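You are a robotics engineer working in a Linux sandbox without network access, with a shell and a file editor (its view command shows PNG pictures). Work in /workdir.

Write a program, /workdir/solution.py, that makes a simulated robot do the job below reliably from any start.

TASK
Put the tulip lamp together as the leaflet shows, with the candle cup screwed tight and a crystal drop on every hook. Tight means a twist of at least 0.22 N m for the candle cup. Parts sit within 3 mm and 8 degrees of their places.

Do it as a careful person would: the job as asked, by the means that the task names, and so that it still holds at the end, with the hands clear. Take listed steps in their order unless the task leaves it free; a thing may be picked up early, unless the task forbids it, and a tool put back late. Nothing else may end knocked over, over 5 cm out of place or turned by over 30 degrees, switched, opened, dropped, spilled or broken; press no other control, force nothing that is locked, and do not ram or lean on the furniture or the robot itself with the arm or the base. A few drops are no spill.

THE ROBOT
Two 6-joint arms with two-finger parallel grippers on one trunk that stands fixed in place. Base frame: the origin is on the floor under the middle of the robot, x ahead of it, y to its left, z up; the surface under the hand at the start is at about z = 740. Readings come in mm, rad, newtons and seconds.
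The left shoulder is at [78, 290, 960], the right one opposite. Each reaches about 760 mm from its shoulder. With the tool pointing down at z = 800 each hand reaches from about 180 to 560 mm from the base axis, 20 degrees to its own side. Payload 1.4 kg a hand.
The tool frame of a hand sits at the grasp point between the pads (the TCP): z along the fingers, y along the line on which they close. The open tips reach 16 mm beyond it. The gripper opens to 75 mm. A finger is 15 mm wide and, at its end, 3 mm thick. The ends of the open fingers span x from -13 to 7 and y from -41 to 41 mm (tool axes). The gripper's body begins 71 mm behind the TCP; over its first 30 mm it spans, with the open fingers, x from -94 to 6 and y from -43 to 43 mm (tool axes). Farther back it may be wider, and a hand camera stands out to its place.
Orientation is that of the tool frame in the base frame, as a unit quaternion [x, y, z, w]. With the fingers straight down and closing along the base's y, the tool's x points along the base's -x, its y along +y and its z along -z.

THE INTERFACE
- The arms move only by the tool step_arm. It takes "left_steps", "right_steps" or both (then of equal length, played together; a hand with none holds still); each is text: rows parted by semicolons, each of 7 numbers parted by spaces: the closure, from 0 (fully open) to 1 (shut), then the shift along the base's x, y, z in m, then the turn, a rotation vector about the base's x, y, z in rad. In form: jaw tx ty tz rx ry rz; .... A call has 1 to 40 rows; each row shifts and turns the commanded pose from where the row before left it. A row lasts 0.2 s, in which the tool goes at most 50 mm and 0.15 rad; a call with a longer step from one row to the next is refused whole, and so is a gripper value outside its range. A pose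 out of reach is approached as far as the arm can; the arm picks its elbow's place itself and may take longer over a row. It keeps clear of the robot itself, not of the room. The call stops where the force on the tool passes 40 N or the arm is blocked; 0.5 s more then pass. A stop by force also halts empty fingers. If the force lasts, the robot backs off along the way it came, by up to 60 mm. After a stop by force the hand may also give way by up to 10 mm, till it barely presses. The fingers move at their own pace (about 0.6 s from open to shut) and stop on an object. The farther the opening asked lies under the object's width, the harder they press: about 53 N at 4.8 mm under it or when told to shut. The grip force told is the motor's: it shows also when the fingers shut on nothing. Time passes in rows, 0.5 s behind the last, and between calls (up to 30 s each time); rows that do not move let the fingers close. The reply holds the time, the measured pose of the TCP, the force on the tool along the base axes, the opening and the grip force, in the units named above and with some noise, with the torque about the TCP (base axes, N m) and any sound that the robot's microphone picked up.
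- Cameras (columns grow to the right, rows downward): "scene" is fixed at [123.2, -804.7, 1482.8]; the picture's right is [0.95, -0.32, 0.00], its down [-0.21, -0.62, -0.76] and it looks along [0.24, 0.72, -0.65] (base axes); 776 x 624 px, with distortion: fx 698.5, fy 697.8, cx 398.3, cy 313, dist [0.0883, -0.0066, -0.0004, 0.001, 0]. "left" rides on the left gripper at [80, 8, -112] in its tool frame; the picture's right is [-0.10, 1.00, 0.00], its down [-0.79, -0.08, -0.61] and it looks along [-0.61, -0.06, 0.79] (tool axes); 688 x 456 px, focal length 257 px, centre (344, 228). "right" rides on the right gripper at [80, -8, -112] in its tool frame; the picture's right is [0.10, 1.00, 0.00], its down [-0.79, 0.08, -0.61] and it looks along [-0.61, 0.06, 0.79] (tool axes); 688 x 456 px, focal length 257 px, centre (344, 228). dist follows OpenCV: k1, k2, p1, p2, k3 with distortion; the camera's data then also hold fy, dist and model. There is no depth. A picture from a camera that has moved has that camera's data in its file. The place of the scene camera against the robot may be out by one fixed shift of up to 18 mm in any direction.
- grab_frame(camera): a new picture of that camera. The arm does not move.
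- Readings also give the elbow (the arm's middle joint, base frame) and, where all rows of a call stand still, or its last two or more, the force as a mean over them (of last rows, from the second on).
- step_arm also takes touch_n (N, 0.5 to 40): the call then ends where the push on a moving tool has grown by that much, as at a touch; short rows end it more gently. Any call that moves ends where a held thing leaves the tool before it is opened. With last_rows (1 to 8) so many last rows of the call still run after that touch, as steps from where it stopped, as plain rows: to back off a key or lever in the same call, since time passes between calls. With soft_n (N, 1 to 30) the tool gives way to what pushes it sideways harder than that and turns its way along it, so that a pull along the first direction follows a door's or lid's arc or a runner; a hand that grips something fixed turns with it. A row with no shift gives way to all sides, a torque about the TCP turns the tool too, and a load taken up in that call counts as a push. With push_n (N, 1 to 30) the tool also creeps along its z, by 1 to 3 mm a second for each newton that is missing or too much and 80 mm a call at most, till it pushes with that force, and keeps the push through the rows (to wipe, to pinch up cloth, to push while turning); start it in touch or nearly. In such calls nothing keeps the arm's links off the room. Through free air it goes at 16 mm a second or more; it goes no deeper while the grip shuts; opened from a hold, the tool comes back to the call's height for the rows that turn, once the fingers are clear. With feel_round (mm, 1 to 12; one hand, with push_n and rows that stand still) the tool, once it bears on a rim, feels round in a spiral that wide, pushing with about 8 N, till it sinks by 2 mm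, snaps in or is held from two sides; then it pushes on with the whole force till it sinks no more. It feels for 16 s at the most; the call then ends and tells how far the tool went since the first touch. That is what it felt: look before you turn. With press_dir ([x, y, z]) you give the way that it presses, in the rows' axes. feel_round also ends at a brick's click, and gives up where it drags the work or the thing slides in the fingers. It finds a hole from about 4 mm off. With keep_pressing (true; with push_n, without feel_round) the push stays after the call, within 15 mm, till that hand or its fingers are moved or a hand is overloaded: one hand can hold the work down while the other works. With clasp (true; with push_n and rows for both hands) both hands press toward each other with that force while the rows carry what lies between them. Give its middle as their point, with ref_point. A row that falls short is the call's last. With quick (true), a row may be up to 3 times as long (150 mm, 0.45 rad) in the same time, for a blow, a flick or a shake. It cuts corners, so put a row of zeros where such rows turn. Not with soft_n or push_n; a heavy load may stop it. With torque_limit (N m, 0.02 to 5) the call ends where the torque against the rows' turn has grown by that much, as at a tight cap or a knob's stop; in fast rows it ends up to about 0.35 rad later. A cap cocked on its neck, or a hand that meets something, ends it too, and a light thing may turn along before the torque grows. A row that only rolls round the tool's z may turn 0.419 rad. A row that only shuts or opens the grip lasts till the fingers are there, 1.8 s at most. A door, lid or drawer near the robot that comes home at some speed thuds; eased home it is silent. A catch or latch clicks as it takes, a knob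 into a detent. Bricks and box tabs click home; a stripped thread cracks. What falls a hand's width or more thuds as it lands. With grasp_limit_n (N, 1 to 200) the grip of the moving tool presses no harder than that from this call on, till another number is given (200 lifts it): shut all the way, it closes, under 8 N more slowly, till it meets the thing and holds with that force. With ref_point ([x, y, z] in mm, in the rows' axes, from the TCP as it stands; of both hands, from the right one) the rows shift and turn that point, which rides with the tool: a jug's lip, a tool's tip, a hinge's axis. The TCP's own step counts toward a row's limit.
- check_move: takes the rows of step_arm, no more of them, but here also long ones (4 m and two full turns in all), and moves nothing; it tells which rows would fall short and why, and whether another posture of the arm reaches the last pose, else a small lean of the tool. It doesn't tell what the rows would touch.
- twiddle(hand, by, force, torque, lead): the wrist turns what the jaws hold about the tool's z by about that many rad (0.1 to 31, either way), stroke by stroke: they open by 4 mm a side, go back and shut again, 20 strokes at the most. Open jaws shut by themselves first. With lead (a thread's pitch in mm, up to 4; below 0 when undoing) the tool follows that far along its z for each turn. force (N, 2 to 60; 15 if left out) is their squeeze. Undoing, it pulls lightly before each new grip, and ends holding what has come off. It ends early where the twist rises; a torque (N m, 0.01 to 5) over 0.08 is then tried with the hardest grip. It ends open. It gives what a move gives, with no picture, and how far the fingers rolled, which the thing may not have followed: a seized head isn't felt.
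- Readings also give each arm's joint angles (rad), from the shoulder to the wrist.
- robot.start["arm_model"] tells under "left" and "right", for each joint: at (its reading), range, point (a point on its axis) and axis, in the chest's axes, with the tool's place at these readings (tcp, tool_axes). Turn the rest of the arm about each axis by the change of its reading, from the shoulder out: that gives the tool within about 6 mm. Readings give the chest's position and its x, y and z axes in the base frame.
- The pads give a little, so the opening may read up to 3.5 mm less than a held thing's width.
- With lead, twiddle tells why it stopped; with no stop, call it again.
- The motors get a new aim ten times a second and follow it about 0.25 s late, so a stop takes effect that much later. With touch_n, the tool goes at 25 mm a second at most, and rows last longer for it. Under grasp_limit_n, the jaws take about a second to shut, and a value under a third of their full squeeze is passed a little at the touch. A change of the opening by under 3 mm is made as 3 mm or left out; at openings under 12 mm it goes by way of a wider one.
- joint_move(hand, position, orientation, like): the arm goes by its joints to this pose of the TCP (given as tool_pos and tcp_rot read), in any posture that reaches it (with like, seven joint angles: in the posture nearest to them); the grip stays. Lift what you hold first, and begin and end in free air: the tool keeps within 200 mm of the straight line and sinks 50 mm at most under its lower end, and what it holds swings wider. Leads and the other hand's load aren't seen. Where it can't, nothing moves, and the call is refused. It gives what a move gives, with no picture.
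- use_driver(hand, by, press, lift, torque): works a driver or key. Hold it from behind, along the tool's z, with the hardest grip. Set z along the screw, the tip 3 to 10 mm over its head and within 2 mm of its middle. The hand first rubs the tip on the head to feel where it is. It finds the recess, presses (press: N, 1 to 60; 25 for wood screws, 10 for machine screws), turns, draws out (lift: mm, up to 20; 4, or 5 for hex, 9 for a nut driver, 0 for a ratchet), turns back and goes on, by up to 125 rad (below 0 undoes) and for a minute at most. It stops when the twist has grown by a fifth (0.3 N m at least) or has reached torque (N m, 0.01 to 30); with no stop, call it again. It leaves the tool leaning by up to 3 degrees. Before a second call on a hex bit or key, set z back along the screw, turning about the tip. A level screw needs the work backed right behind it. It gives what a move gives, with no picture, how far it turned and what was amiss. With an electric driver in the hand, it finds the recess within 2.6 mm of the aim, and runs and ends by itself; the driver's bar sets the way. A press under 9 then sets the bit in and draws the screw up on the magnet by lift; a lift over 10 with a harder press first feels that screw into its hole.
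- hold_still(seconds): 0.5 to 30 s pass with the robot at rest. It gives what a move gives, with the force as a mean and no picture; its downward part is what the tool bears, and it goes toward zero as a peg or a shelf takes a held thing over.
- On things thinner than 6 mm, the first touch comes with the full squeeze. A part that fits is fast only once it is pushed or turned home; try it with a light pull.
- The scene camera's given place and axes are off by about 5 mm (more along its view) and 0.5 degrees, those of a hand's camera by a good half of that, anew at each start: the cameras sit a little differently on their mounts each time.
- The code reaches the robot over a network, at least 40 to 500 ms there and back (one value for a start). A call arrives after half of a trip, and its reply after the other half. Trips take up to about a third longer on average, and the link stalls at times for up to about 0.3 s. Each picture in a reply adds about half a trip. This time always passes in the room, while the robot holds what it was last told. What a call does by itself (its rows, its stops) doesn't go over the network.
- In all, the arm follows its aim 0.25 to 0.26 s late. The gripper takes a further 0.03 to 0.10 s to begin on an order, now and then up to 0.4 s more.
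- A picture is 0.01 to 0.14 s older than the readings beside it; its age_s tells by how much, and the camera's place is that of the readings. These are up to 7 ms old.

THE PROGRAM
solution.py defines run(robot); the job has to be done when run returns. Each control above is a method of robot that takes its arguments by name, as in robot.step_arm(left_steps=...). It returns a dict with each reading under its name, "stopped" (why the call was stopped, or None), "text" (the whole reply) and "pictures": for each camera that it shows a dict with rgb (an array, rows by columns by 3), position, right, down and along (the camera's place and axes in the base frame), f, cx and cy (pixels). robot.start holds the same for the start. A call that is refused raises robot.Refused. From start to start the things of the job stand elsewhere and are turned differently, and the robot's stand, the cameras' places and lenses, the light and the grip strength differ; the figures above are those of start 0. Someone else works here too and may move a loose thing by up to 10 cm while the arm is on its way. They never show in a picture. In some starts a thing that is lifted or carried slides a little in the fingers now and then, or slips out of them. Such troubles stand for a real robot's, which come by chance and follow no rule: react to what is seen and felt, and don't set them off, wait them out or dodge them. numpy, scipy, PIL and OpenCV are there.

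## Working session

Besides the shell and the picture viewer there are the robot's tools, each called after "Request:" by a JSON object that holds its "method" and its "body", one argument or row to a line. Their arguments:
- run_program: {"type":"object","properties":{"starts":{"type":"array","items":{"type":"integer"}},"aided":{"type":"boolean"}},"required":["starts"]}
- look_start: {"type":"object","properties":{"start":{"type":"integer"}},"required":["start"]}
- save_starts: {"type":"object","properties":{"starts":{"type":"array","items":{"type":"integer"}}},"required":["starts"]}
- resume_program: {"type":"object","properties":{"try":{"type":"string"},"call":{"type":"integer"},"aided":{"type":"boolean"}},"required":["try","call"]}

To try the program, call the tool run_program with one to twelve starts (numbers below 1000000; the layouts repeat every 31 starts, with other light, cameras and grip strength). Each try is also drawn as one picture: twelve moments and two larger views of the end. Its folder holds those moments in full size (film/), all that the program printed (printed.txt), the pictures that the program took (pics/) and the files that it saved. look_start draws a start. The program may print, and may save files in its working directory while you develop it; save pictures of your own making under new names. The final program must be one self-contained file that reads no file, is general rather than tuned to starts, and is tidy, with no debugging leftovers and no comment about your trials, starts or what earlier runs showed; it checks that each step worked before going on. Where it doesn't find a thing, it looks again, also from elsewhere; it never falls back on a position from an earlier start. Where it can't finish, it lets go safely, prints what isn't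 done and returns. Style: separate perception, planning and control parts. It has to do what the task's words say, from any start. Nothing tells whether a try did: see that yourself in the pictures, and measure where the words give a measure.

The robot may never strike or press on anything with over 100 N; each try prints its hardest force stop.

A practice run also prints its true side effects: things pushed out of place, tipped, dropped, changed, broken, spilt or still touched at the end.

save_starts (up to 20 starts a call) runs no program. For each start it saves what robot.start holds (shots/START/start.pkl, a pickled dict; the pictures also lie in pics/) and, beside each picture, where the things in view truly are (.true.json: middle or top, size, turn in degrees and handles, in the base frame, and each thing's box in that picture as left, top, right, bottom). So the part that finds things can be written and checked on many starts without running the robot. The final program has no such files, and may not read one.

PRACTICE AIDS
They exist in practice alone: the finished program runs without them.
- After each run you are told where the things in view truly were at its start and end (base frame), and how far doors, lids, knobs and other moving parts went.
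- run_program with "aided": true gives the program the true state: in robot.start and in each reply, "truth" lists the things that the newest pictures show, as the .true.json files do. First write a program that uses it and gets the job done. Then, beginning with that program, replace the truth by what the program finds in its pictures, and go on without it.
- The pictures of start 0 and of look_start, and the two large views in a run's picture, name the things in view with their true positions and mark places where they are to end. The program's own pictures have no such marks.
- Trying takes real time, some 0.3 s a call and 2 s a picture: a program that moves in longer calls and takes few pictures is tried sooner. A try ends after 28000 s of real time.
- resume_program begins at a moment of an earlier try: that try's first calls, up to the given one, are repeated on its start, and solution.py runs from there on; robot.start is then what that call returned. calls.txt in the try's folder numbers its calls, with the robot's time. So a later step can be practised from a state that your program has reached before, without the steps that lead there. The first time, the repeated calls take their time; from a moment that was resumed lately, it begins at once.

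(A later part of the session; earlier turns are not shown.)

```bash
cd /workdir
for r in 178 168; do echo == $r; grep -e approach -e " look " -e PRINT -e relocate -e "search " runs/042_start$r/log.txt | sed "s/ | .*//; s/ \+[0-9]\+s \+[0-9]\+c//" | tail -42 | cut -c1-140; done
```

```text
== 178
 134    approach cup Pick(left,tilt0,az0) [..1]
 138      search cup False 
 138     look L st:11/13
 138     !! approach the cup isn't where it was
 138 PRINT Trouble: the cup isn't where it was
 144    search cup True [201. 213.]
 144   relocate cup True [201. 213. 740.]
 149    search foot True [411. 180.]
 149   relocate foot True [411. 180. 740.]
 149    approach cup Pick(left,tilt0,az0) [..1]
 153      search cup False 
 153     look L st:26/13
 153     !! approach the cup isn't where it was
 153 PRINT Trouble: the cup isn't where it was
 159    search cup True [201. 213.]
 159   relocate cup True [201. 213. 740.]
 164    search foot True [411. 181.]
 164   relocate foot True [411. 181. 740.]
 164    approach cup Pick(left,tilt0,az0) [..1]
 168      search cup False 
 168     look L st:19/12
 168     !! approach the cup isn't where it was
 168 PRINT Trouble: the cup isn't where it was
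 175    search cup True [201. 213.]
 175   relocate cup True [201. 213. 740.]
 180    search foot True [411. 180.]
 180   relocate foot True [411. 180. 740.]
 180    approach cup Pick(left,tilt0,az0) [..1]
 184      search cup False 
 184     look L fo:50/177 st:20/10
 184     !! approach the cup isn't where it was
 184 PRINT Trouble: the cup isn't where it was
 191    search cup True [201. 213.]
 191   relocate cup True [201. 213. 740.]
 196    search foot True [411. 181.]
 196   relocate foot True [411. 181. 740.]
 196    approach cup Pick(left,tilt0,az0) [..1]
 200      search cup False 
 200     look L fo:50/170
 200     !! approach the cup isn't where it was
 200 PRINT Trouble: the cup isn't where it was
 200 PRINT Not done: put the cup on
== 168
 113 PRINT Trouble: the dish isn't where it was
 121    search dish True [ 593. -118.]
 121   relocate dish True [ 593. -118.  740.]
 126    search foot True [475. 228.]
 126   relocate foot True [475. 228. 740.]
 126    approach dish Pick(left,tilt50,az0) [..1]
 129     look L di:49/309 ra:66/511 cu:59/340 ho:29/72
 131      search dish False 
 131     look L di:33/375 ra:65/333 ho:26/80
 131     !! approach the dish isn't where it was
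 131 PRINT Trouble: the dish isn't where it was
 139    search dish True [ 593. -119.]
 139   relocate dish True [ 593. -119.  740.]
 144    search foot True [475. 228.]
 144   relocate foot True [475. 228. 740.]
 144    approach dish Pick(left,tilt50,az0) [..1]
 147     look L di:50/301 ra:64/520 cu:56/343 ho:28/64
 149      search dish False 
 149     look L di:33/379 ra:64/346 cu:62/160 ho:20/81
 149     !! approach the dish isn't where it was
 149 PRINT Trouble: the dish isn't where it was
 157    search dish True [ 593. -119.]
 157   relocate dish True [ 593. -119.  740.]
 162    search foot True [475. 228.]
 162   relocate foot True [475. 228. 740.]
 162    approach dish Pick(left,tilt50,az0) [..1]
 165     look L di:46/312 ra:65/502 cu:60/335 ho:29/72
 167      search dish False 
 167     look L di:33/385 ra:62/383 cu:64/185 ho:35/82
 167     !! approach the dish isn't where it was
 167 PRINT Trouble: the dish isn't where it was
 175    search dish True [ 593. -119.]
 175   relocate dish True [ 593. -119.  740.]
 180    search foot True [475. 228.]
 180   relocate foot True [475. 228. 740.]
 180    approach dish Pick(left,tilt50,az0) [..1]
 183     look L di:48/311 ra:65/508 cu:57/329 ho:34/70
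 185      search dish False 
 185     look L di:33/379 ra:63/341 cu:65/161 ho:25/81
 185     !! approach the dish isn't where it was
 185 PRINT Trouble: the dish isn't where it was
 185 PRINT Not done: put the dish on
```

```bash
cd /workdir && python3 dev/ov.py 042_start178 1 3 138 153 184 && cp view/m.png view/m1.png && python3 dev/ov.py 042_start168 2 2 129,dish,110 131,dish,110 129,dish,110,raw 131,dish,110,raw; cat src/30_vision.py
```

```text
# ======================================================================
# Perception: fitting shapes to the edges in pictures
# ======================================================================

class Unknowns:
    """Some numbers to be estimated, scaled so that each is a priori within about 1 of zero."""

    def __init__(self, count):
        self.value = np.zeros(count)


class Belief:
    """A joint Gaussian over the unknowns that outlast a picture."""

    def __init__(self):
        self.unknowns, self.covariance = [], np.zeros((0, 0))


class Frame:
    """An uncertain pose: a mean, relative to a parent, moved by a twist that is linear in unknowns."""

    def __init__(self, mean, spread=(0,) * 6, parent=None, axes=None):
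        self.seat(mean, spread, parent, axes)

    def seat(self, mean, spread, parent=None, axes=None):
        """Begin anew from this mean. The spread is of shifts and turns in `axes`, else in its own."""
        self.mean, self.parent = mean, parent
        self.basis = np.diag(np.asarray(spread, float))[:, np.flatnonzero(spread)]
        if axes is not None:
            self.basis = adjoint(inverse(mean) @ axes) @ self.basis
        self.unknowns = Unknowns(self.basis.shape[1])

    def local(self):
        twist = self.basis @ self.unknowns.value
        return self.mean @ pose(twist[:3], rotation(twist[3:]))

    def world(self):
        return self.local() if self.parent is None else self.parent.world() @ self.local()

    def all_unknowns(self):
        return [self.unknowns] + (self.parent.all_unknowns() if self.parent else [])

    def jacobian(self, columns, count):
        """How the unknowns move the frame, as twists about the origin of the base."""
        J = np.zeros((6, count)) if self.parent is None else self.parent.jacobian(columns, count)
        T = self.world()
        R = T[:3, :3] @ self.local()[:3, :3].T @ self.mean[:3, :3]
        J[:, columns[self.unknowns]] += adjoint(pose(T[:3, 3], R)) @ self.basis
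        return J


class Body:
    """A shape at a frame. One that isn't `fitted` only hides others."""

    def __init__(self, name, shape, frame, fitted=True):
        self.name, self.shape, self.frame, self.fitted = name, shape, frame, fitted


def ramp(x, low, high):
    return np.clip((x - low) / (high - low), 0, 1)


def camera_pose(picture):
    axes = np.transpose([picture["right"], picture["down"], picture["along"]])
    return pose(picture["position"], nearest_rotation(axes))


class View:
    """A picture from an ideal pinhole camera, with a map of each material in it."""

    def __init__(self, picture, frame=None):
        rgb = picture["rgb"]
        self.f, self.centre = picture["f"], np.array([picture["cx"], picture["cy"]])
        if picture.get("dist") is not None:
            given = np.array([[self.f, 0, picture["cx"]], [0, picture.get("fy", self.f), picture["cy"]], [0, 0, 1]])
            ideal = np.array([[self.f, 0, picture["cx"]], [0, self.f, picture["cy"]], [0, 0, 1]])
            rgb = cv2.undistort(rgb, given, np.asarray(picture["dist"], float), None, ideal)
        self.frame = frame or Frame(camera_pose(picture))
        self.rgb = cv2.GaussianBlur(rgb.astype(np.float32), (0, 0), 0.6)
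        self.corner = np.array(rgb.shape[1::-1]) - 1
        self.maps = self._materials()
        self.screens = []

    def _materials(self):
        smooth = cv2.GaussianBlur(self.rgb, (0, 0), 0.5) + 4
        light = smooth.mean(2)
        u, v = np.log(smooth[..., 0] / smooth[..., 1]), np.log(smooth[..., 1] / smooth[..., 2])
        table = (u > 0.24) & (u < 0.6) & (np.abs(v - 1.1 * u) < 0.15) & (light > 20)
        table_light = np.median(light[table]) if table.sum() > 2000 else 60.0
        maps = np.zeros((WALNUT + 1,) + light.shape, np.float32)
        maps[WALNUT] = table
        maps[RED] = ramp(u - v, 0.15, 0.6)
        maps[BRASS] = ramp(v - 1.15 * u, 0.08, 0.4)
        maps[PALE] = ramp(u + v, 0.62, 0.3) * ramp(light / table_light, 0.6, 1.0)
        maps[WAX] = ramp(2 * u - v, 0.25, 0.13) * ramp(v, 0.45, 0.3) * ramp(light / table_light, 0.45, 0.9)
        maps[GLASS] = ramp(u + v, 0.55, 0.15)
        maps[BEECH] = ramp(light / table_light, 0.7, 1.7) * ramp(u + v, 0.4, 0.55) * ramp(np.abs(v - 1.3 * u), 0.3, 0.15)
        maps[BLACK] = ramp(u + v, 0.5, 0.25) * ramp(light / table_light, 1.6, 1.1)
        return maps

    def project(self, points):
        local = apply(inverse(self.frame.world()), points)
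        depth = np.maximum(local[..., 2], 1e-3)
        return self.centre + self.f * local[..., :2] / depth[..., None] - 0.5, local[..., 2]

    def ray(self, pixel):
        T = self.frame.world()
        return T[:3, 3], T[:3, :3] @ np.r_[(pixel + 0.5 - self.centre) / self.f, 1]

    def on_level(self, pixel, z):
        eye, ray = self.ray(pixel)
        return eye + ray * (z - eye[2]) / min(ray[2], -1e-3)

    def visible_outline(self, body, others, spacing=3.0):
        """The part of a body's outline that shows, in its own frame, with pixels and normals."""
        T, eye = body.frame.world(), self.frame.world()[:3, 3]
        local_eye = apply(inverse(T), eye)
        scale = max(np.linalg.norm(local_eye - body.shape.middle), 80) / self.f
        lines = body.shape.outline(local_eye, spacing * scale)
        pixel, depth = self.project(apply(T, lines.point))
        lines = chosen(lines, (depth > 20) & (pixel > 3).all(1) & (pixel < self.corner - 3).all(1))
        world = apply(T, lines.point)
        pixel, depth = self.project(world)
        tangent = unit(self.project(apply(T, lines.point + 0.01 * unit(lines.along)))[0] - pixel)
        normal = np.c_[tangent[:, 1], -tangent[:, 0]]
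        outward = self.project(apply(T, lines.point + 0.01 * unit(lines.out)))[0] - pixel
        normal *= np.where((normal * outward).sum(1) < 0, -1, 1)[:, None]
        shows = ~body.shape.hides(local_eye, lines.point)
        for other in others + self.screens:
            if other is not body and shows.any():
                back = inverse(other.frame.world())
                shows[shows] = ~other.shape.hides(apply(back, eye), apply(back, world[shows]))
        return chosen(lines, shows), pixel[shows], normal[shows], (lines.radius * self.f / depth)[shows]

    def find_edges(self, lines, pixel, normal, half_width, reach):
        """Along each normal, the offset of the edge that best suits the materials, and its strength."""
        pad = 2 * int(np.ceil(half_width.max())) + 6
        steps = np.arange(-2 * reach - pad, 2 * reach + pad + 1) / 2
        track = pixel[:, None] + steps[:, None] * normal[:, None]
        sideways = np.c_[-normal[:, 1], normal[:, 0]][:, None]
        colour = np.mean([sample(self.rgb, track + k * sideways) for k in (-1, 0, 1)], axis=0)
        maps = np.array([sample(m, track) for m in self.maps[:WALNUT]])
        rows = np.arange(len(pixel))
        inner, outer = maps[lines.inner, rows], maps[lines.outer, rows]
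        slope = np.zeros_like(colour)
        slope[:, 1:-1] = colour[:, 2:] - colour[:, :-2]
        light = cv2.blur(colour.mean(2), (13, 1)) + 20

        def at(values, offset):
            index = np.arange(pad, len(steps) - pad) + np.reshape(offset, (-1, 1))
            return values[rows[:, None], index]
        wire = (half_width > 0)[:, None]
        w = np.maximum(np.round(2 * half_width), 2).astype(int)
        step = np.linalg.norm(at(slope, 0), axis=2)
        ridge = np.sqrt(np.maximum(-(at(slope, -w) * at(slope, w)).sum(2), 0))
        response = np.where(wire, ridge, step)
        change = np.maximum(at(inner, -4) - at(inner, 4), at(outer, 4) - at(outer, -4))
        blind = ((lines.inner == lines.outer) | (lines.inner == PLAIN))[:, None]
        suits = np.where(wire, at(inner, 0) - (at(inner, -w - 4) + at(inner, w + 4)) / 3, np.where(blind, 0.4, change))
        unsure = np.where(wire | (lines.inner == GLASS)[:, None], 1, np.minimum(at(inner, -4), at(inner, 4)))
        score = np.sqrt(np.minimum(response / at(light, 0), 0.5)) * (0.12 + 0.2 * unsure + np.maximum(suits, 0))
        offsets = steps[pad:-pad]
        peaks = np.zeros(response.shape, bool)
        peaks[:, 1:-1] = (response[:, 1:-1] >= response[:, :-2]) & (response[:, 1:-1] > response[:, 2:])
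        best = np.clip(np.argmax(peaks * score * np.exp(-0.7 * (offsets / reach) ** 2), 1), 1, len(offsets) - 2)
        a, b, c = (response[rows, best + k] for k in (-1, 0, 1))
        fine = np.clip(0.25 * (a - c) / np.minimum(a - 2 * b + c, -1e-6), -0.25, 0.25)
        return offsets[best] + fine, peaks[rows, best] * ramp(score[rows, best], 0.07, 0.25)


def sample(image, pixels):
    return cv2.remap(image, pixels.astype(np.float32), None, cv2.INTER_LINEAR, borderMode=cv2.BORDER_REPLICATE)


Match = namedtuple("Match", "view body point normal target strength")


class Support(namedtuple("Support", "found total")):
    """How many points of an outline lie on an edge, of how many in sight."""

    def share(self):
        return self.found / max(self.total, 1)

    def weight(self):
        return self.found * self.share()

    def sure(self):
        return self.found >= 12 and self.share() > 0.4

    def doubtful(self):
        return self.total >= 10 and self.share() < 0.25


class Fit:
    """Moves cameras and bodies, within their priors, till the outlines lie on the pictures' edges."""

    PIXEL_NOISE = 1.0

    def __init__(self, views, bodies, belief=None, earlier=None):
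        """With an earlier fit that wasn't committed, this one goes on from the same prior."""
        self.views, self.bodies = views, bodies
        self.belief = belief or Belief()
        frames = [item.frame for view in views for item in [view] + view.screens] + [body.frame for body in bodies]
        self.columns, self.count = {}, 0
        for unknowns in self.belief.unknowns + [u for frame in frames for u in frame.all_unknowns()]:
            if unknowns not in self.columns:
                self.columns[unknowns] = slice(self.count, self.count + len(unknowns.value))
                self.count += len(unknowns.value)
        known = len(self.belief.covariance)
        self.initial = self.values()
        self.prior_mean = np.r_[(earlier or self).initial[:known], np.zeros(self.count - known)]
        self.prior = np.eye(self.count)
        self.prior[:known, :known] = np.linalg.inv(self.belief.covariance)
        self.matches, self.information = [], self.prior

    def values(self):
        return np.concatenate([unknowns.value for unknowns in self.columns])

    def assign(self, values):
        for unknowns, columns in self.columns.items():
            unknowns.value = values[columns].copy()

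    def undo(self):
        self.assign(self.initial)

    def commit(self, lasting):
        """Leave what was learnt about these unknowns in the belief."""
        kept = [unknowns for unknowns in self.columns if unknowns in lasting]
        index = np.concatenate([np.arange(self.count)[self.columns[unknowns]] for unknowns in kept])
        self.belief.unknowns, self.belief.covariance = kept, np.linalg.inv(self.information)[np.ix_(index, index)]

    def run(self, reaches=(8, 5, 3, 2)):
        for reach in reaches:
            self.match(reach)
            for scale in (0.5, 0.3, 0.2):
                self.step(max(scale * reach, 0.5))
        return self

    def match(self, reach):
        self.matches = []
        for view in self.views:
            for body in self.bodies:
                if body.fitted:
                    lines, pixel, normal, half_width = view.visible_outline(body, self.bodies)
                    if len(pixel) >= 4:
                        offset, strength = view.find_edges(lines, pixel, normal, half_width, reach)
                        self.matches.append(Match(view, body, lines.point, normal,
                                                  pixel + offset[:, None] * normal, strength))

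    @staticmethod
    def residuals(match):
        world = apply(match.body.frame.world(), match.point)
        pixel, depth = match.view.project(world)
        return ((pixel - match.target) * match.normal).sum(1), world, pixel, depth

    def step(self, scale):
        H, g = self.prior.copy(), self.prior @ (self.values() - self.prior_mean)
        frames = {item.frame for match in self.matches for item in (match.view, match.body)}
        jacobians = {frame: frame.jacobian(self.columns, self.count) for frame in frames}
        for match in self.matches:
            view = match.view
            error, world, pixel, depth = self.residuals(match)
            weight = match.strength / (1 + (error / scale / 2) ** 2) ** 2 / self.PIXEL_NOISE ** 2
            inward = -((pixel + 0.5 - view.centre) * match.normal).sum(1)
            pull = (np.c_[view.f * match.normal, inward] / depth[:, None]) @ view.frame.world()[:3, :3].T
            rows = np.c_[pull, np.cross(world, pull)]
            J = jacobians[match.body.frame] - jacobians[view.frame]
            used = np.flatnonzero(np.abs(J).any(0))
            J = J[:, used]
            H[np.ix_(used, used)] += J.T @ (rows.T * weight @ rows) @ J
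            g[used] += J.T @ (rows.T @ (weight * error))
        self.assign(self.values() - np.linalg.solve(H, g))
        self.information = H

    def support(self, *bodies, beyond=0.0):
        """The support of the bodies' outlines, as far as they lie beyond a radius."""
        found = total = 0
        for match in self.matches:
            if match.body in bodies:
                counted = np.hypot(*match.point[:, :2].T) >= beyond
                found += (counted * match.strength * (np.abs(self.residuals(match)[0]) < 1.2)).sum()
                total += counted.sum()
        return Support(found, total)

    def hook_support(self):
        return self.support(*(body for body in self.bodies if body.name == "dish"), beyond=HOOK[0, 0] + 2)
```

View /workdir/view/m1.png

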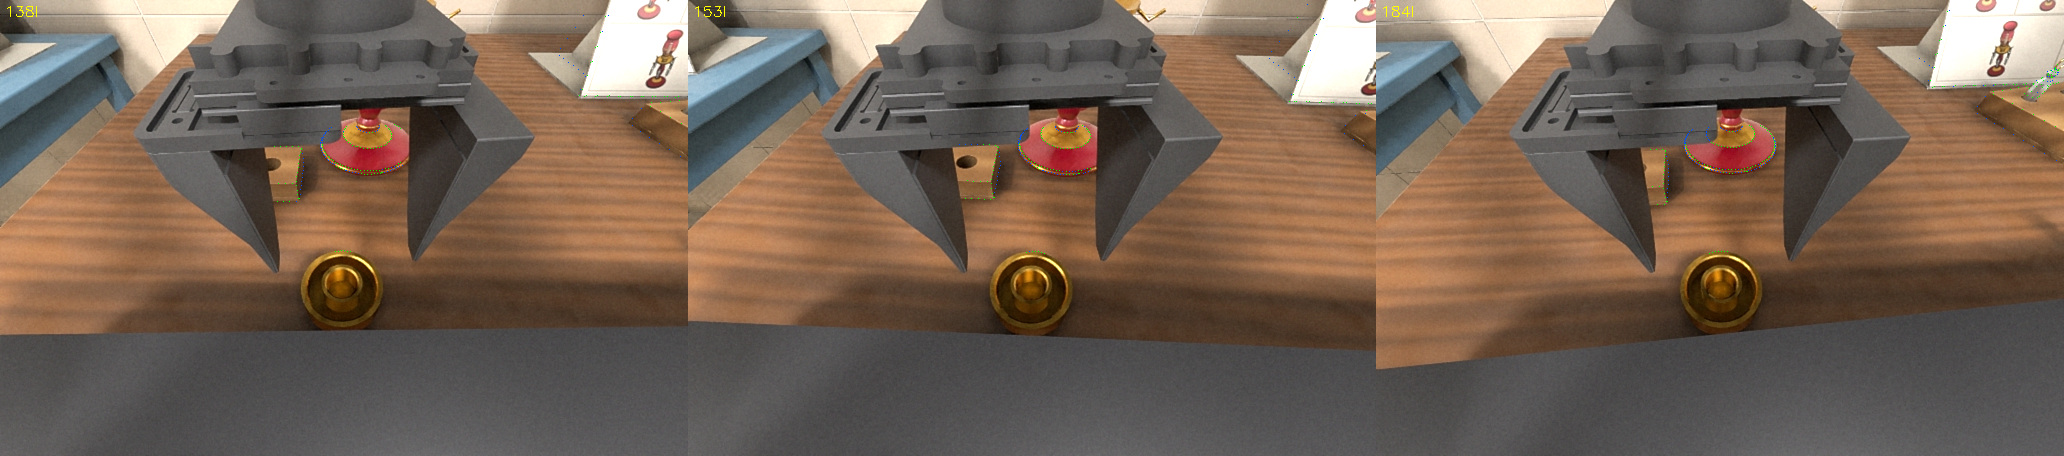

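View /workdir/view/m.png

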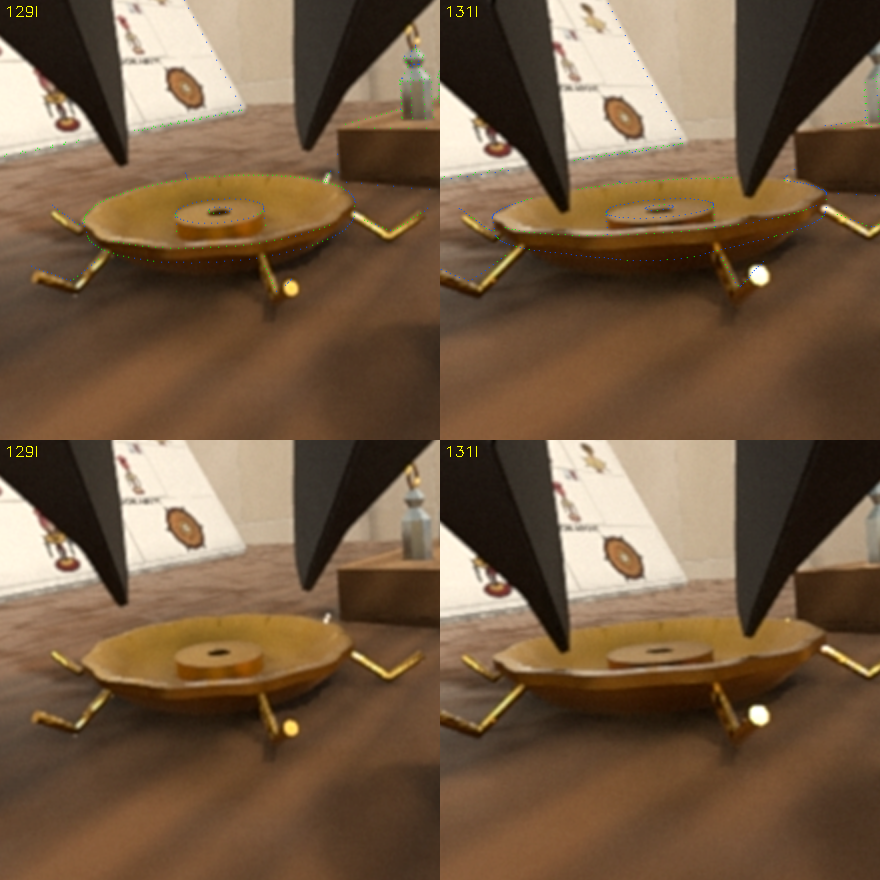

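```bash
cd /workdir && n=$(grep "fit candle" runs/042_start167/log.txt | head -1 | awk '{print $1}'); awk -v n=$n '$1+0>=n' runs/042_start167/log.txt | grep -v -e nudge | sed "s/| drop . eye r5[678].*//; s/ bias.*F\[/ F[/; s/ \+[0-9]\+s \+[0-9]\+c//; s/ dr[0-9]:[0-9/]*//g" | cut -c1-190 | head -64;  tools/lg 042_start167 14
```

```text
 384  look LR fo:65/2135 di:72/1446 ho:69/44 
 384 fit candle
 384  bring candle
 384   make_handy candle
 384   pick_up candle
 384    approach candle Pick(right,tilt55,az0) [..1]
 385     jaws R (48,) -> 47.6
 386     follow R miss[-0.6 -0.2  2.9] q[-2 -8  0 10 -5  8] F[1 0 0] 
 387     look R  
 388     follow R miss[2.1 0.7 0.6] q[  0   6 -11   0   2   0] F[-2 -1  0] 
 389     look R  
 390     follow R miss[ 0.1  0.9 -1.1] q[  1   3   2 -10  -1   0] F[-1 -2  0] 
 390     trim R 0.94
 391    jaws R (0, 20) -> 19.1
 392    follow R miss[1.1 0.9 4.9] q[ 1 -5 -7  6  2 -1] F[-1 -1  0] 
 393    look R sh:57/185 ca:70/87 | candle[ 215.3 -104.8   26.8] lean0.5 TRUE c[ 217. -104.] z26.0 t0 ft0
 393   park L [..14]
 394    follow L miss[0.1 1.1 0.4] q[-6 -2  0 -2 -2 -4] F[0 0 0] 
 395   follow R miss[-2.5 -1.7 -4.2] q[ 0 -1  6 10 -4  2] F[0 1 0] 
 395   watch R [..4] Way0.0
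 396    follow L miss[-0.9 -0.5 -2.4] q[ 4 -2  8 -3  6  3] F[0 0 0] 
 396  enter candle R 2.27
 398   look LR fo:66/846 sh:44/292 di:62/434 st:30/10 cu:72/402 ca:61/124 ho:46/78 | candle[  3.1   2.7 201.3] lean1.0 TRUE c[2. 3.] z201.0 t1 ft0
 399   follow R miss[-1.   0.8 -1.8] q[ 4  4 -2  3  5  2] F[-1  0 -1] 
 401   look LR fo:64/900 sh:46/292 di:59/469 cu:70/420 ca:66/124 ho:44/78 | candle[  1.3  -0.9 188.4] lean0.1 TRUE c[ 1. -1.] z189.0 t0 ft0
 404   trim R 0.37
 406   look LR fo:65/900 sh:45/296 di:61/473 st:27/11 cu:71/416 ca:67/124 ho:44/78 | candle[ -1.2   1.5 188.2] lean0.8 TRUE c[-1.  2.] z189.0 t1 ft0
 408   trim R 0.38
 410   look LR fo:66/905 sh:45/297 di:62/476 st:28/11 cu:70/418 ca:66/124 ho:41/78 | candle[  0.4   0.1 188.4] lean0.5 TRUE c[0. 0.] z189.0 t0 ft0
 410   trim R 0.28
 411   follow R miss[ 0.4 -0.2 -4.8] q[-1  9  0  0 -2  0] F[-2 -2  2] 
 413   look LR fo:63/914 sh:45/293 di:62/509 st:28/11 cu:66/394 ca:58/117 ho:46/76 | candle[ -0.   -0.4 179.7] lean1.4 TRUE c[0. 0.] z178.0 t1 ft0
 414   follow R miss[  0.5  -0.7 -12.3] q[-1 20  7 -7  0  0] F[2 2 1] 
 416   look LR fo:62/930 sh:44/290 di:63/516 st:26/10 cu:62/404 ca:63/109 ho:49/75 | candle[  0.   -0.6 179.3] lean0.9 TRUE c[0. 0.] z176.0 t0 ft0
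 417   follow R miss[-1.   0.4  3. ] q[ 1 -6 -2  3 -2 -1] F[1 0 0] 
 419   look LR fo:63/913 sh:44/289 di:64/505 st:17/10 cu:63/398 ca:65/123 ho:47/77 | candle[  0.3  -0.7 180.3] lean0.5 TRUE c[0. 0.] z180.0 t0 ft0
 420   trim R 0.37
 421   follow R miss[ 0.1  0.6 -5.1] q[ 0 11 -2  1 -1 -1] F[-2 -2  0] 
 423   look LR fo:61/917 sh:43/289 di:62/511 st:19/10 cu:62/396 ca:59/120 ho:45/76 | candle[ -0.3  -0.2 179.7] lean0.6 TRUE c[0. 1.] z179.0 t0 ft0
 424   follow R miss[ -3.   -4.3 -13.8] q[-1  8 19  7  0 -1] F[-1 -1  4] 
 426   look LR fo:59/900 sh:43/283 di:60/488 st:29/10 cu:59/402 ca:61/119 ho:37/77 | candle[  0.    0.  179.5] lean4.2 TRUE c[3. 2.] z178.0 t5 ft0
 427   follow R miss[-2.6  0.5  0. ] q[ 4 -4  2  5 -3 -2] F[ 0  0 -1] 
 429    search_in_hand INHAND candle False 0.58
 429   look LR fo:65/888 sh:41/271 di:66/459 st:30/10 cu:64/419 ca:57/130 ho:44/76 | candle[  0.9   0.3 183.9] lean1.3 TRUE c[2. 1.] z185.0 t1 ft0
 432   trim R 0.36
 434    search_in_hand INHAND candle False 0.47
 434   look LR fo:65/880 sh:40/272 di:67/447 st:29/11 cu:64/422 ca:47/130 ho:56/76 | candle[  1.5   1.9 184.4] lean1.1 TRUE c[2. 3.] z186.0 t1 ft0
 435   trim R 0.44
 437    search_in_hand INHAND candle False 0.48
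 437   look LR fo:66/881 sh:42/273 di:67/449 st:28/11 cu:66/421 ca:47/130 ho:52/76 | candle[  2.3   0.9 184.2] lean1.1 TRUE c[3. 2.] z187.0 t1 ft0
 437   trim R 0.15
 438   follow R miss[ 0.2 -0.1 -5.5] q[ 1 10  0  2  4 -1] F[-2 -2  1] 
 440   look LR fo:62/876 sh:43/270 di:65/469 st:17/11 cu:60/396 ca:64/127 ho:42/74 | candle[  2.3   0.8 180.4] lean1.5 TRUE c[3. 2.] z181.0 t1 ft0
 441   follow R miss[ -4.8  -6.  -15.1] q[ 0  2 20 24 -1  1] F[1 2 2] 
 443   look LR fo:63/861 sh:39/249 di:62/442 st:18/11 cu:65/408 ca:61/127 ho:37/74 | candle[  8.2   6.8 180.7] lean2.7 TRUE c[7. 6.] z180.0 t3 ft0
 444   follow R miss[0.1 2.6 5.4] q[ 4 -2 -8 -3  3  1] F[ 0 -1 -2] 
 446   look LR fo:62/879 sh:42/267 di:63/481 st:18/11 cu:62/387 ca:63/126 ho:35/74 | candle[ -1.1  -3.5 181. ] lean1.1 TRUE c[ 0. -2.] z181.0 t1 ft0
 448   trim R 0.36
 450   look LR fo:63/872 sh:42/265 di:64/476 st:18/11 cu:63/385 ca:63/127 ho:37/74 | candle[ -3.2  -0.5 181.5] lean1.1 TRUE c[-2.  1.] z182.0 t1 ft0
 452   trim R 0.47
 454   look LR fo:62/877 sh:42/266 di:66/466 st:20/12 cu:59/399 ca:64/128 ho:39/74 | candle[ -2.1   0.  182.6] lean1.1 TRUE c[-1.  1.] z183.0 t1 ft0
 455   trim R 0.50
 456   follow R miss[-0.4 -0.2 -4.8] q[ 0  7  0  5 -3 -1] F[-1 -1  1] 
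 458   look LR fo:62/889 sh:41/261 di:61/481 st:17/12 cu:63/396 ca:60/118 ho:38/73 | candle[ -1.4  -0.7 179. ] lean1.6 TRUE c[0. 1.] z179.0 t1 ft0
 907  1495s  428c  put_aside R
 907  1495s  429c   !! put_aside there is nowhere to put the candle
 907  1495s  429c  !! leave there is nowhere to put the candle
 907  1495s  429c PRINT Trouble: there is nowhere to put the candle
 907  1495s  429c recover None
 907  1495s  429c  back_out
 909  1498s  429c   follow R miss[ 0.2 -0.3 -0.5] q[-1 -1  5 -6  0  1] F[-1 -1  0] 
 909  1498s  429c leave
 909  1498s  429c  back_out
 911  1500s  429c   follow R miss[ 0.1 -0.3  0.3] q[ 0 -1  1 -1  0  0] F[-2 -2 -1] 
 911  1500s  429c  put_aside R
 911  1500s  430c   !! put_aside there is nowhere to put the candle
 911  1500s  430c  !! leave there is nowhere to put the candle
 911  1500s  430c PRINT Trouble: there is nowhere to put the candle
```

```bash
cd /workdir && python3 dev/ov.py 042_start167 4 4 409,candle,45 412,candle,45 415,candle,45 425,candle,45 410,candle,45 413,candle,45 416,candle,45 426,candle,45; awk '$1+0>=458' runs/042_start167/log.txt | grep -e "look LR" -e PRINT -e approach | grep -o -e "^ *[0-9]* " -e "candle\[.*ft0" -e "PRINT.*" -e "approach.*" | sed "s/| drop.*//" | paste -s -d' ' | sed 's/  */ /g; s/ ft0//g; s/TRUE//g;s/candle//g' | fold -w 220 | head -40
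```

```text
 458 [ -1.4 -0.7 179. ] lean1.6  c[0. 1.] z179.0 t1 461 [ 0.6 0.6 180.2] lean2.3  c[2. 2.] z179.0 t3 464 [ 3.1 1.2 190.6] lean0.1  c[4. 2.] z191.0 t1 468 [ -1.9 3.2 188. ] lean1.4  c[-1. 4.] z188.0 t1 472 [ -0.7 2.9 188.
9] lean1.1  c[0. 4.] z189.0 t1 475 [ -0.8 2.5 180.8] lean1.7  c[1. 4.] z181.0 t2 478 [ 6.6 5.1 180.6] lean2.7  c[6. 5.] z181.0 t2 481 [ 0.2 -2.1 181.9] lean1.1  c[ 1. -1.] z182.0 t1 487 [ -0.2 -1.2 182.5] lean1.1  c[1. 0
.] z183.0 t1 490 [ 0.8 -2.1 182.9] lean1.1  c[ 2. -1.] z183.0 t1 493 [ 0.6 -2.1 179.8] lean1.5  c[2. 0.] z180.0 t2 496 [ 6.5 3.8 180.7] lean2.7  c[5. 4.] z180.0 t2 496 PRINT Trouble: the  doesn't go on 500 [ 5.8 3.2 194.
3] lean2.6  c[5. 3.] z194.0 t2 509 [ -2.2 2.5 199.5] lean0.8  c[-2. 3.] z200.0 t0 512 [ 2.6 1.6 191.2] lean0.4  c[3. 2.] z191.0 t0 516 [ 0.3 0.8 188.5] lean0.2  c[1. 2.] z189.0 t1 519 [ -0.2 0.5 178.7] lean1.0  c[1. 2.] 
z179.0 t2 522 [ 0.3 0.6 179.1] lean2.2  c[2. 3.] z179.0 t4 525 [ 2.4 1. 187.2] lean0.6  c[3. 3.] z187.0 t2 529 [ -0.5 1.1 184.9] lean1.3  c[1. 3.] z185.0 t3 535 [ -0.7 0.5 178.8] lean2.4  c[1. 3.] z179.0 t3 538 [ 4.6 4.7
 179.8] lean2.5  c[4. 5.] z181.0 t1 541 [ -0.5 -1.6 180.8] lean0.3  c[0. 0.] z182.0 t2 546 [ 1.4 2. 187.3] lean1.3  c[1. 3.] z188.0 t0 549 [ 2.5 1.2 187.4] lean1.3  c[3. 2.] z188.0 t1 552 [ 2. 0.7 180.2] lean0.3  c[3. 2.
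] z181.0 t1 555 [ 6.1 4.8 180. ] lean2.7  c[5. 5.] z181.0 t2 558 [ 0.3 -1.4 180.7] lean0.8  c[1. 0.] z184.0 t2 563 [ -3. 0.2 180.6] lean1.6  c[-2. 2.] z183.0 t2 567 [ -2.2 -1.1 180.5] lean1.8  c[-1. 1.] z182.0 t2 570 [ -
2. -0.9 179.1] lean1.5  c[-1. 1.] z179.0 t2 573 [ 1.3 2. 179.6] lean0.4  c[2. 3.] z181.0 t2 576 [ 0. -1.3 185.2] lean0.5  c[1. 1.] z186.0 t2 581 [ -0.9 3. 189.9] lean0.8  c[0. 4.] z191.0 t1 585 [ -0.5 3. 179.6] lean0.5  
c[1. 4.] z181.0 t2 588 [ 4.2 4.1 179.7] lean1.1  c[4. 5.] z181.0 t1 591 [ 0.1 -0.7 186.2] lean0.2  c[1. 1.] z187.0 t1 596 [ -0.2 -1.4 178.1] lean1.5  c[1. 0.] z178.0 t2 599 [ 5.5 4.6 180.2] lean2.2  c[5. 5.] z181.0 t2 59
9 PRINT Trouble: the  doesn't go on 603 [ 5.3 4. 194.2] lean2.6  c[5. 4.] z195.0 t1 612 [ 0.1 3.7 200.7] lean3.1  c[0. 4.] z201.0 t2 615 [ -0.7 -1.5 186.5] lean0.1  c[0. 1.] z187.0 t1 620 [ 0.3 0.4 189.6] lean0.7  c[1. 2
.] z191.0 t1 623 [ -0.3 -0.1 178.6] lean1.1  c[1. 2.] z179.0 t2 626 [ -0.2 0. 178.8] lean2.7  c[2. 3.] z179.0 t3 629 [ 1.4 2. 186.4] lean0.2  c[2. 4.] z187.0 t1 632 [ 0.6 0.4 183. ] lean0.9  c[2. 3.] z184.0 t2 635 [ 0.4 
0.2 179.3] lean1.6  c[2. 3.] z180.0 t2 638 [ 4.2 4.9 180. ] lean2.4  c[4. 5.] z181.0 t2 641 [ -0.9 -2.5 179.9] lean0.6  c[0. 0.] z183.0 t1 646 [ 2.6 1.5 191.5] lean1.7  c[3. 3.] z193.0 t1 649 [ 2.3 1.2 179.5] lean0.5  c[
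3. 3.] z181.0 t1 652 [ 5.8 2.8 179.6] lean2.2  c[6. 4.] z181.0 t2 655 [ -0.4 -2.1 179.9] lean0.2  c[1. 0.] z182.0 t1 658 [ -2.2 -0.6 179.8] lean0.4  c[-1. 1.] z183.0 t1 661 [ -2.1 -0.8 177.8] lean0.9  c[-1. 1.] z179.0 t2
 664 [ 4.4 3.8 179.5] lean1.9  c[4. 5.] z181.0 t1 667 [ -0.7 -1.7 183.2] lean0.3  c[0. 0.] z185.0 t1 673 [ -0.1 2.9 191.1] lean1.5  c[0. 4.] z192.0 t1 678 [ -0.2 2.5 179.4] lean0.3  c[1. 4.] z181.0 t0 681 [ 4.7 3.7 179.5
] lean1.9  c[5. 5.] z181.0 t2 684 [ 0.7 -0.7 185.2] lean0.1  c[2. 1.] z187.0 t1 687 [ 1.1 -1.1 185.1] lean0.1  c[2. 1.] z187.0 t1 691 [ 0.8 -1.7 179.1] lean1.0  c[2. 1.] z180.0 t1 694 [ 4.1 3.9 179.4] lean2.1  c[4. 5.] z
181.0 t2 694 PRINT Trouble: the  doesn't go on 698 [ 3.1 2.5 194.4] lean1.6  c[3. 4.] z196.0 t1 707 [ -1.3 1.1 201.4] lean0.8  c[-1. 3.] z203.0 t0 710 [ 0.5 1.1 191.1] lean0.2  c[1. 3.] z193.0 t1 713 [ 0.3 0.3 189.7] lea
n0.2  c[1. 2.] z191.0 t1 716 [ -0.2 -0.1 177.9] lean1.6  c[1. 2.] z179.0 t2 719 [ 0.1 -0.2 178.1] lean2.1  c[2. 3.] z179.0 t3 722 [ 2.7 0. 187.2] lean0.8  c[4. 2.] z187.0 t1 725 [ 0.3 0.1 183.5] lean1.2  c[2. 2.] z184.0 
t1 728 [ 0.1 -0.2 178.4] lean1.5  c[2. 2.] z179.0 t2 731 [ 3.8 3.3 179.3] lean2.5  c[4. 4.] z180.0 t2 734 [ -1.5 -1.9 181.1] lean0.9  c[0. 0.] z182.0 t1 741 [ 2.4 2.6 194.1] lean2.7  c[2. 3.] z195.0 t2 744 [ 2. 1.1 190.6
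] lean1.9  c[2. 2.] z192.0 t1 747 [ 1.6 0.8 179.4] lean0.7  c[3. 2.] z181.0 t0 750 [ 3.6 3.1 179.2] lean2.0  c[4. 4.] z181.0 t2 753 [ -0.2 -0.9 184.2] lean0.4  c[1. 1.] z186.0 t1 756 [ -1.8 -0.3 181.6] lean0.7  c[0. 2.] 
z185.0 t1 759 [ -1.9 -0.5 179.2] lean0.9  c[0. 2.] z181.0 t1 762 [ 3. 4. 179.2] lean1.9  c[3. 5.] z181.0 t1 765 [ -0.9 -0.9 181.7] lean0.3  c[0. 1.] z185.0 t1 770 [ -1.1 3.3 190.3] lean1.4  c[-1. 5.] z192.0 t1 774 [ -0.4
 2.2 190.8] lean0.6  c[0. 4.] z191.0 t1 777 [ -0.5 2.1 179.4] lean0.1  c[1. 4.] z181.0 t1 780 [ 3.1 4.1 179.2] lean2.1  c[3. 5.] z181.0 t2 783 [ -0.2 -1.2 185. ] lean0.6  c[1. 1.] z186.0 t1 787 [ 1.4 -2.1 186.4] lean0.8 
 c[3. 0.] z187.0 t1 790 [ 1.2 -2.2 179.1] lean1.0  c[3. 0.] z180.0 t1 793 [ 4. 2.9 179.3] lean1.7  c[4. 4.] z181.0 t1 793 PRINT Trouble: the  doesn't go on 797 [ 3.4 2. 195.7] lean1.6  c[4. 3.] z197.0 t1 806 [ -1.8 2.2 2
00.7] lean0.2  c[-1. 4.] z202.0 t1 809 [ 1.7 1.2 191. ] lean0.1  c[3. 3.] z192.0 t0 812 [ 0.6 -0. 188. ] lean1.1  c[2. 2.] z188.0 t1 815 [ 0.3 -0.3 178.5] lean1.7  c[2. 2.] z179.0 t2 818 [ 0.3 -0.2 178.1] lean1.8  c[2. 2
.] z179.0 t2 821 [ 1.4 -0.1 186. ] lean0.2  c[3. 2.] z188.0 t1 828 [ -1.2 1.2 183.7] lean0.4  c[0. 3.] z186.0 t1 832 [ 0.3 0. 183.7] lean0.4  c[2. 2.] z186.0 t1 835 [ 0. -0.3 177.2] lean1.2  c[2. 2.] z179.0 t2 838 [ 0.9 
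0.4 178.8] lean0.4  c[2. 2.] z180.0 t0 841 [ -1. -1.8 183. ] lean0.7  c[0. 0.] z184.0 t1 848 [ 1.4 3. 198.9] lean3.0  c[1. 3.] z200.0 t3 853 [ 2.6 1.3 196.9] lean2.6  c[2. 2.] z198.0 t2 856 [ 2.4 1.1 179.2] lean1.1  c[3.
 2.] z181.0 t1 859 [ 3.2 2.3 179.2] lean2.4  c[3. 3.] z180.0 t2 862 [ -0.7 -2.2 180. ] lean0.8  c[1. 0.] z181.0 t1 865 [ -1.9 -0.8 181.4] lean0.7  c[0. 1.] z183.0 t1 868 [ -1.5 -1. 176.5] lean1.1  c[0. 1.] z178.0 t1 871 
[ 0. -0.1 178.3] lean1.0  c[2. 2.] z179.0 t1 874 [ 0.3 -0.2 185.1] lean0.5  c[2. 1.] z187.0 t1 878 [ -0.5 2.3 190.4] lean1.1  c[1. 3.] z192.0 t1 881 [ -0.7 2. 179.5] lean0.3  c[1. 3.] z181.0 t1 884 [ 2.5 3.9 179.3] lean2
.3  c[3. 4.] z180.0 t2 887 [ 0. -0.6 182.5] lean0.4  c[2. 1.] z184.0 t1 890 [ 1.3 -2.1 181.1] lean0.7  c[3. 0.] z183.0 t1 893 [ 1.2 -2. 179.1] lean0.9  c[3. 0.] z180.0 t1 896 [ 2.8 2.8 179.4] lean1.9  c[3. 3.] z180.0 t2 
896 PRINT Trouble: the  doesn't go on 900 [ 2.1 1.8 195.7] lean1.2  c[3. 3.] z197.0 t1 905 PRINT Trouble: there is nowhere to put the  905 PRINT Not done: put the  in 907 PRINT Trouble: there is nowhere to put the  911 P
RINT Trouble: there is nowhere to put the 
```

View /workdir/view/m.png

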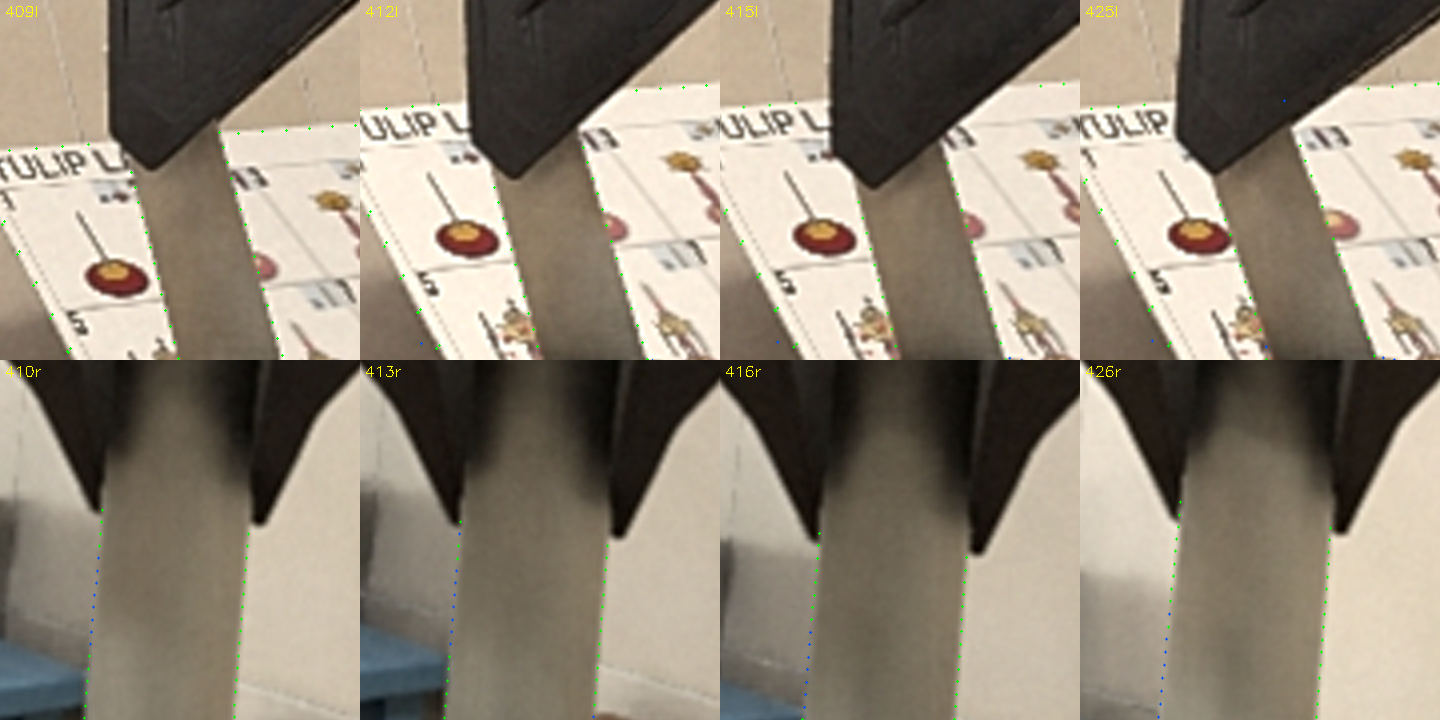

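```bash
cd /workdir && python3 dev/ov.py 042_start167 5 4 409,cup,36 412,cup,36 415,cup,36 422,cup,36 410,cup,36 413,cup,36 416,cup,36 423,cup,36; cat tools/stat_enter.py; for r in 040 041 042; do for d in runs/${r}_*; do echo -n "$d: "; awk '/ enter candle/{f=1} f&&/let_go/{exit} f' $d/log.txt | grep -e "look LR" -e " follow " | sed 's/.*candle\[\(.*\)\] lean[0-9.]* TRUE c\[\(.*\)\] z\([0-9]*\).0 t\([0-9]\) .*/(\1|\3)/; s/.*miss\[ *[-0-9.]* *[-0-9.]* *\([-0-9.]*\) *\].*/m\1/; s/  */ /g' | sed 's/ | drop.*//' | tail -7 | cut -c1-40| paste -s -d' '; done; done
```

```text
import glob,re,sys,numpy as np
for f in sorted(x for p in sys.argv[1:] for x in glob.glob('/workdir/runs/%s*/log.txt'%p)):
    L=open(f).read().split('\n'); out=[]
    for i,l in enumerate(L):
        m=re.search(r'c +enter (\w+)',l)
        if not m or '!!' in l: continue
        name=m.group(1); j=next((k for k in range(i+1,len(L)) if 'let_go' in L[k] or '!!' in L[k]),len(L)-1)
        seg=L[i:j]; tr=[k for k,y in enumerate(seg) if ' trim ' in y]
        sinks=sum(1 for a,b in zip(seg,seg[1:]) if ' trim ' in a and 'follow' in b)
        k0=next((k for k,(a,b) in enumerate(zip(seg,seg[1:])) if ' trim ' in a and 'follow' in b),None)
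        if k0 is None: continue
        y=[y for y in seg[:k0] if 'look LR' in y][-1]
        m=re.search(r'\| %s\[\s*(\S+)\s+(\S+)\s+(\S+?)\s*\] lean(\S+) TRUE c\[\s*(\S+)\s+(\S+?)\s*\] z(\S+) t(\d+)'%name,y)
        if m:
            x,yy,z,le,tx,ty,tz,t=map(float,m.groups()); t=min(t,180-t)
            out.append('%s n%d%s d%.0f l%.0f/%d'%(name[:3],sinks,'!' if '!!' in L[j] else '',np.hypot(x-tx,yy-ty),le,t))
    print(f.split('/')[-2],' | '.join(out))
runs/040_start131: m0.3 ( 0.2 0.1 186.8|187) ( 0.3 -1.3 187.3|187) ( 0.9 -0. 187.4|187) m-0.5 ( -0.9 0.2 173. |172) m-3.1
runs/040_start138: ( 1.2 -4.3 198.2|197) m-1.8 ( 2.3 -3.7 188.5|188) ( 0. -0.2 186.7|186) m0.9 ( -0.3 0.2 173.2|170) m-5.
runs/040_start140: ( 5. 1.1 198.5|198) m-2.2 ( 1.3 2.2 189.1|189) ( 0.3 -0.2 188.4|188) m-0.9 ( -0.1 -0.4 173. |173) m-2.7
runs/040_start141: ( 0.6 1.1 193. |192) m0.7 ( 0.6 0.2 185.6|186) m0.6 ( -0.1 0.3 171.6|172) m-2.1
runs/040_start142: m0.8 ( 1.3 1.8 185.7|187) ( -0.7 -0.8 185. |186) ( -0. 0.2 185.3|186) m3.1 ( -1. 1. 168.6|169) m-0.7
runs/040_start144: ( -2. -5.1 198.3|199) m-2.5 ( 2.5 2.1 189.8|191) ( 0.8 -0.4 189.5|190) m-4. ( -0.4 0.2 176.4|176) m-1.9
runs/040_start145: 
runs/040_start146: ( 5.4 3.7 200.3|199) m-1.9 ( -0.1 1.1 188.6|188) ( 0.6 0.2 188.5|188) m-0.6 ( -0.5 -0.6 172.7|173) m-1.9
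runs/041_start147: 
runs/041_start149: ( 3.6 -0.9 199.5|199) m-2.2 ( 4. -1.4 189.2|189) ( 0.7 -1. 188.2|188) m-1. ( -0. -0.4 173.4|173) m-3.2
runs/041_start150: ( 1.1 -2.2 199.7|198) m-0.1 ( -0.3 -2.4 186.3|185) ( 0.6 0.1 186.1|184) m0.2 ( 0.2 0.5 170.9|170) m-2.9
runs/041_start151: ( 1.5 -2.3 197.5|196) m2.4 ( -0.5 2. 184.8|183) ( 0.7 -0.6 186. |184) m-0.5 ( 0. -0.2 172.7|171) m-4.3
runs/041_start152: ( 4. -2.6 197.5|197) m-3. ( 0.5 -0.6 190.4|190) m-2.4 ( 0.1 0.1 174.4|174) m-3.2
runs/041_start153: m-1.9 ( 0.6 -3.4 188.4|188) ( -0.2 -1.5 187.4|187) ( 1. -0.7 188. |188) m0.9 ( -0.9 0.5 169.5|171) m-0.9
runs/041_start154: ( 2.7 -2.8 205.4|204) m-0.9 ( -1. -0.8 187.6|187) ( 0.6 -0.3 188.7|188) m0.8 ( -0.7 0.3 172.5|170) m-4.2
runs/041_start176: ( 0. 1.3 197.8|196) m-1.3 ( 1.3 0.3 187.9|187) ( 0.8 0.1 187.4|187) m-0.1 ( -0.2 -0.4 171.6|171) m-3.1
runs/042_start155: ( 0.6 0.9 187. |186) ( 0.7 -0.5 187.2|187) m-6.1 ( 0.1 -0.1 179.6|178) m-4.4 ( 0.3 -0.1 168.4|168) m-2.6
runs/042_start160: ( 0.7 0.5 185.3|184) ( -0.3 -0.5 185.4|184) m-6.6 ( 0. -0.1 180.8|176) m-1.2 ( -0.3 0. 155.1|163) m-0.8
runs/042_start162: ( -2.6 2.1 197.8|197) m0.2 ( -2.2 -1.4 186.3|186) ( 0.7 -0.9 187.5|187) m-3.2 ( -0.7 -0. 176. |175) m-3.3
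runs/042_start163: ( -2. -0.8 197.4|197) m-2.2 ( 0.2 -0.6 189.7|189) m-0.9 ( -0.3 0.1 173.5|172) m-2.7
runs/042_start167: m1.7 ( 2.1 1.8 195.7|197) m-0.3 m-2.1 m-1.2 m-0.5 m0.3
runs/042_start168: 
runs/042_start174: ( 3.4 -3.7 184.6|187) ( 0.4 0. 183.3|186) m-6.1 ( -2. 1.5 177.2|180) m-0.2 ( 1.4 -0.8 166.2|169) m-3.8
runs/042_start178: 
runs/042_start179: m0.9 ( 3.4 2.7 186. |185) ( -0.7 -1.5 186.9|185) ( 0.5 -0.3 187.1|186) m-2.1 ( -0.5 -0. 174.5|173) m-4.
runs/042_start185: ( 1.8 0.4 197.3|196) m0.3 ( 1.4 -1.9 186.3|185) ( 1. -0.6 185.8|185) m-1.6 ( -0. -0. 175.|173) m-4.4
```

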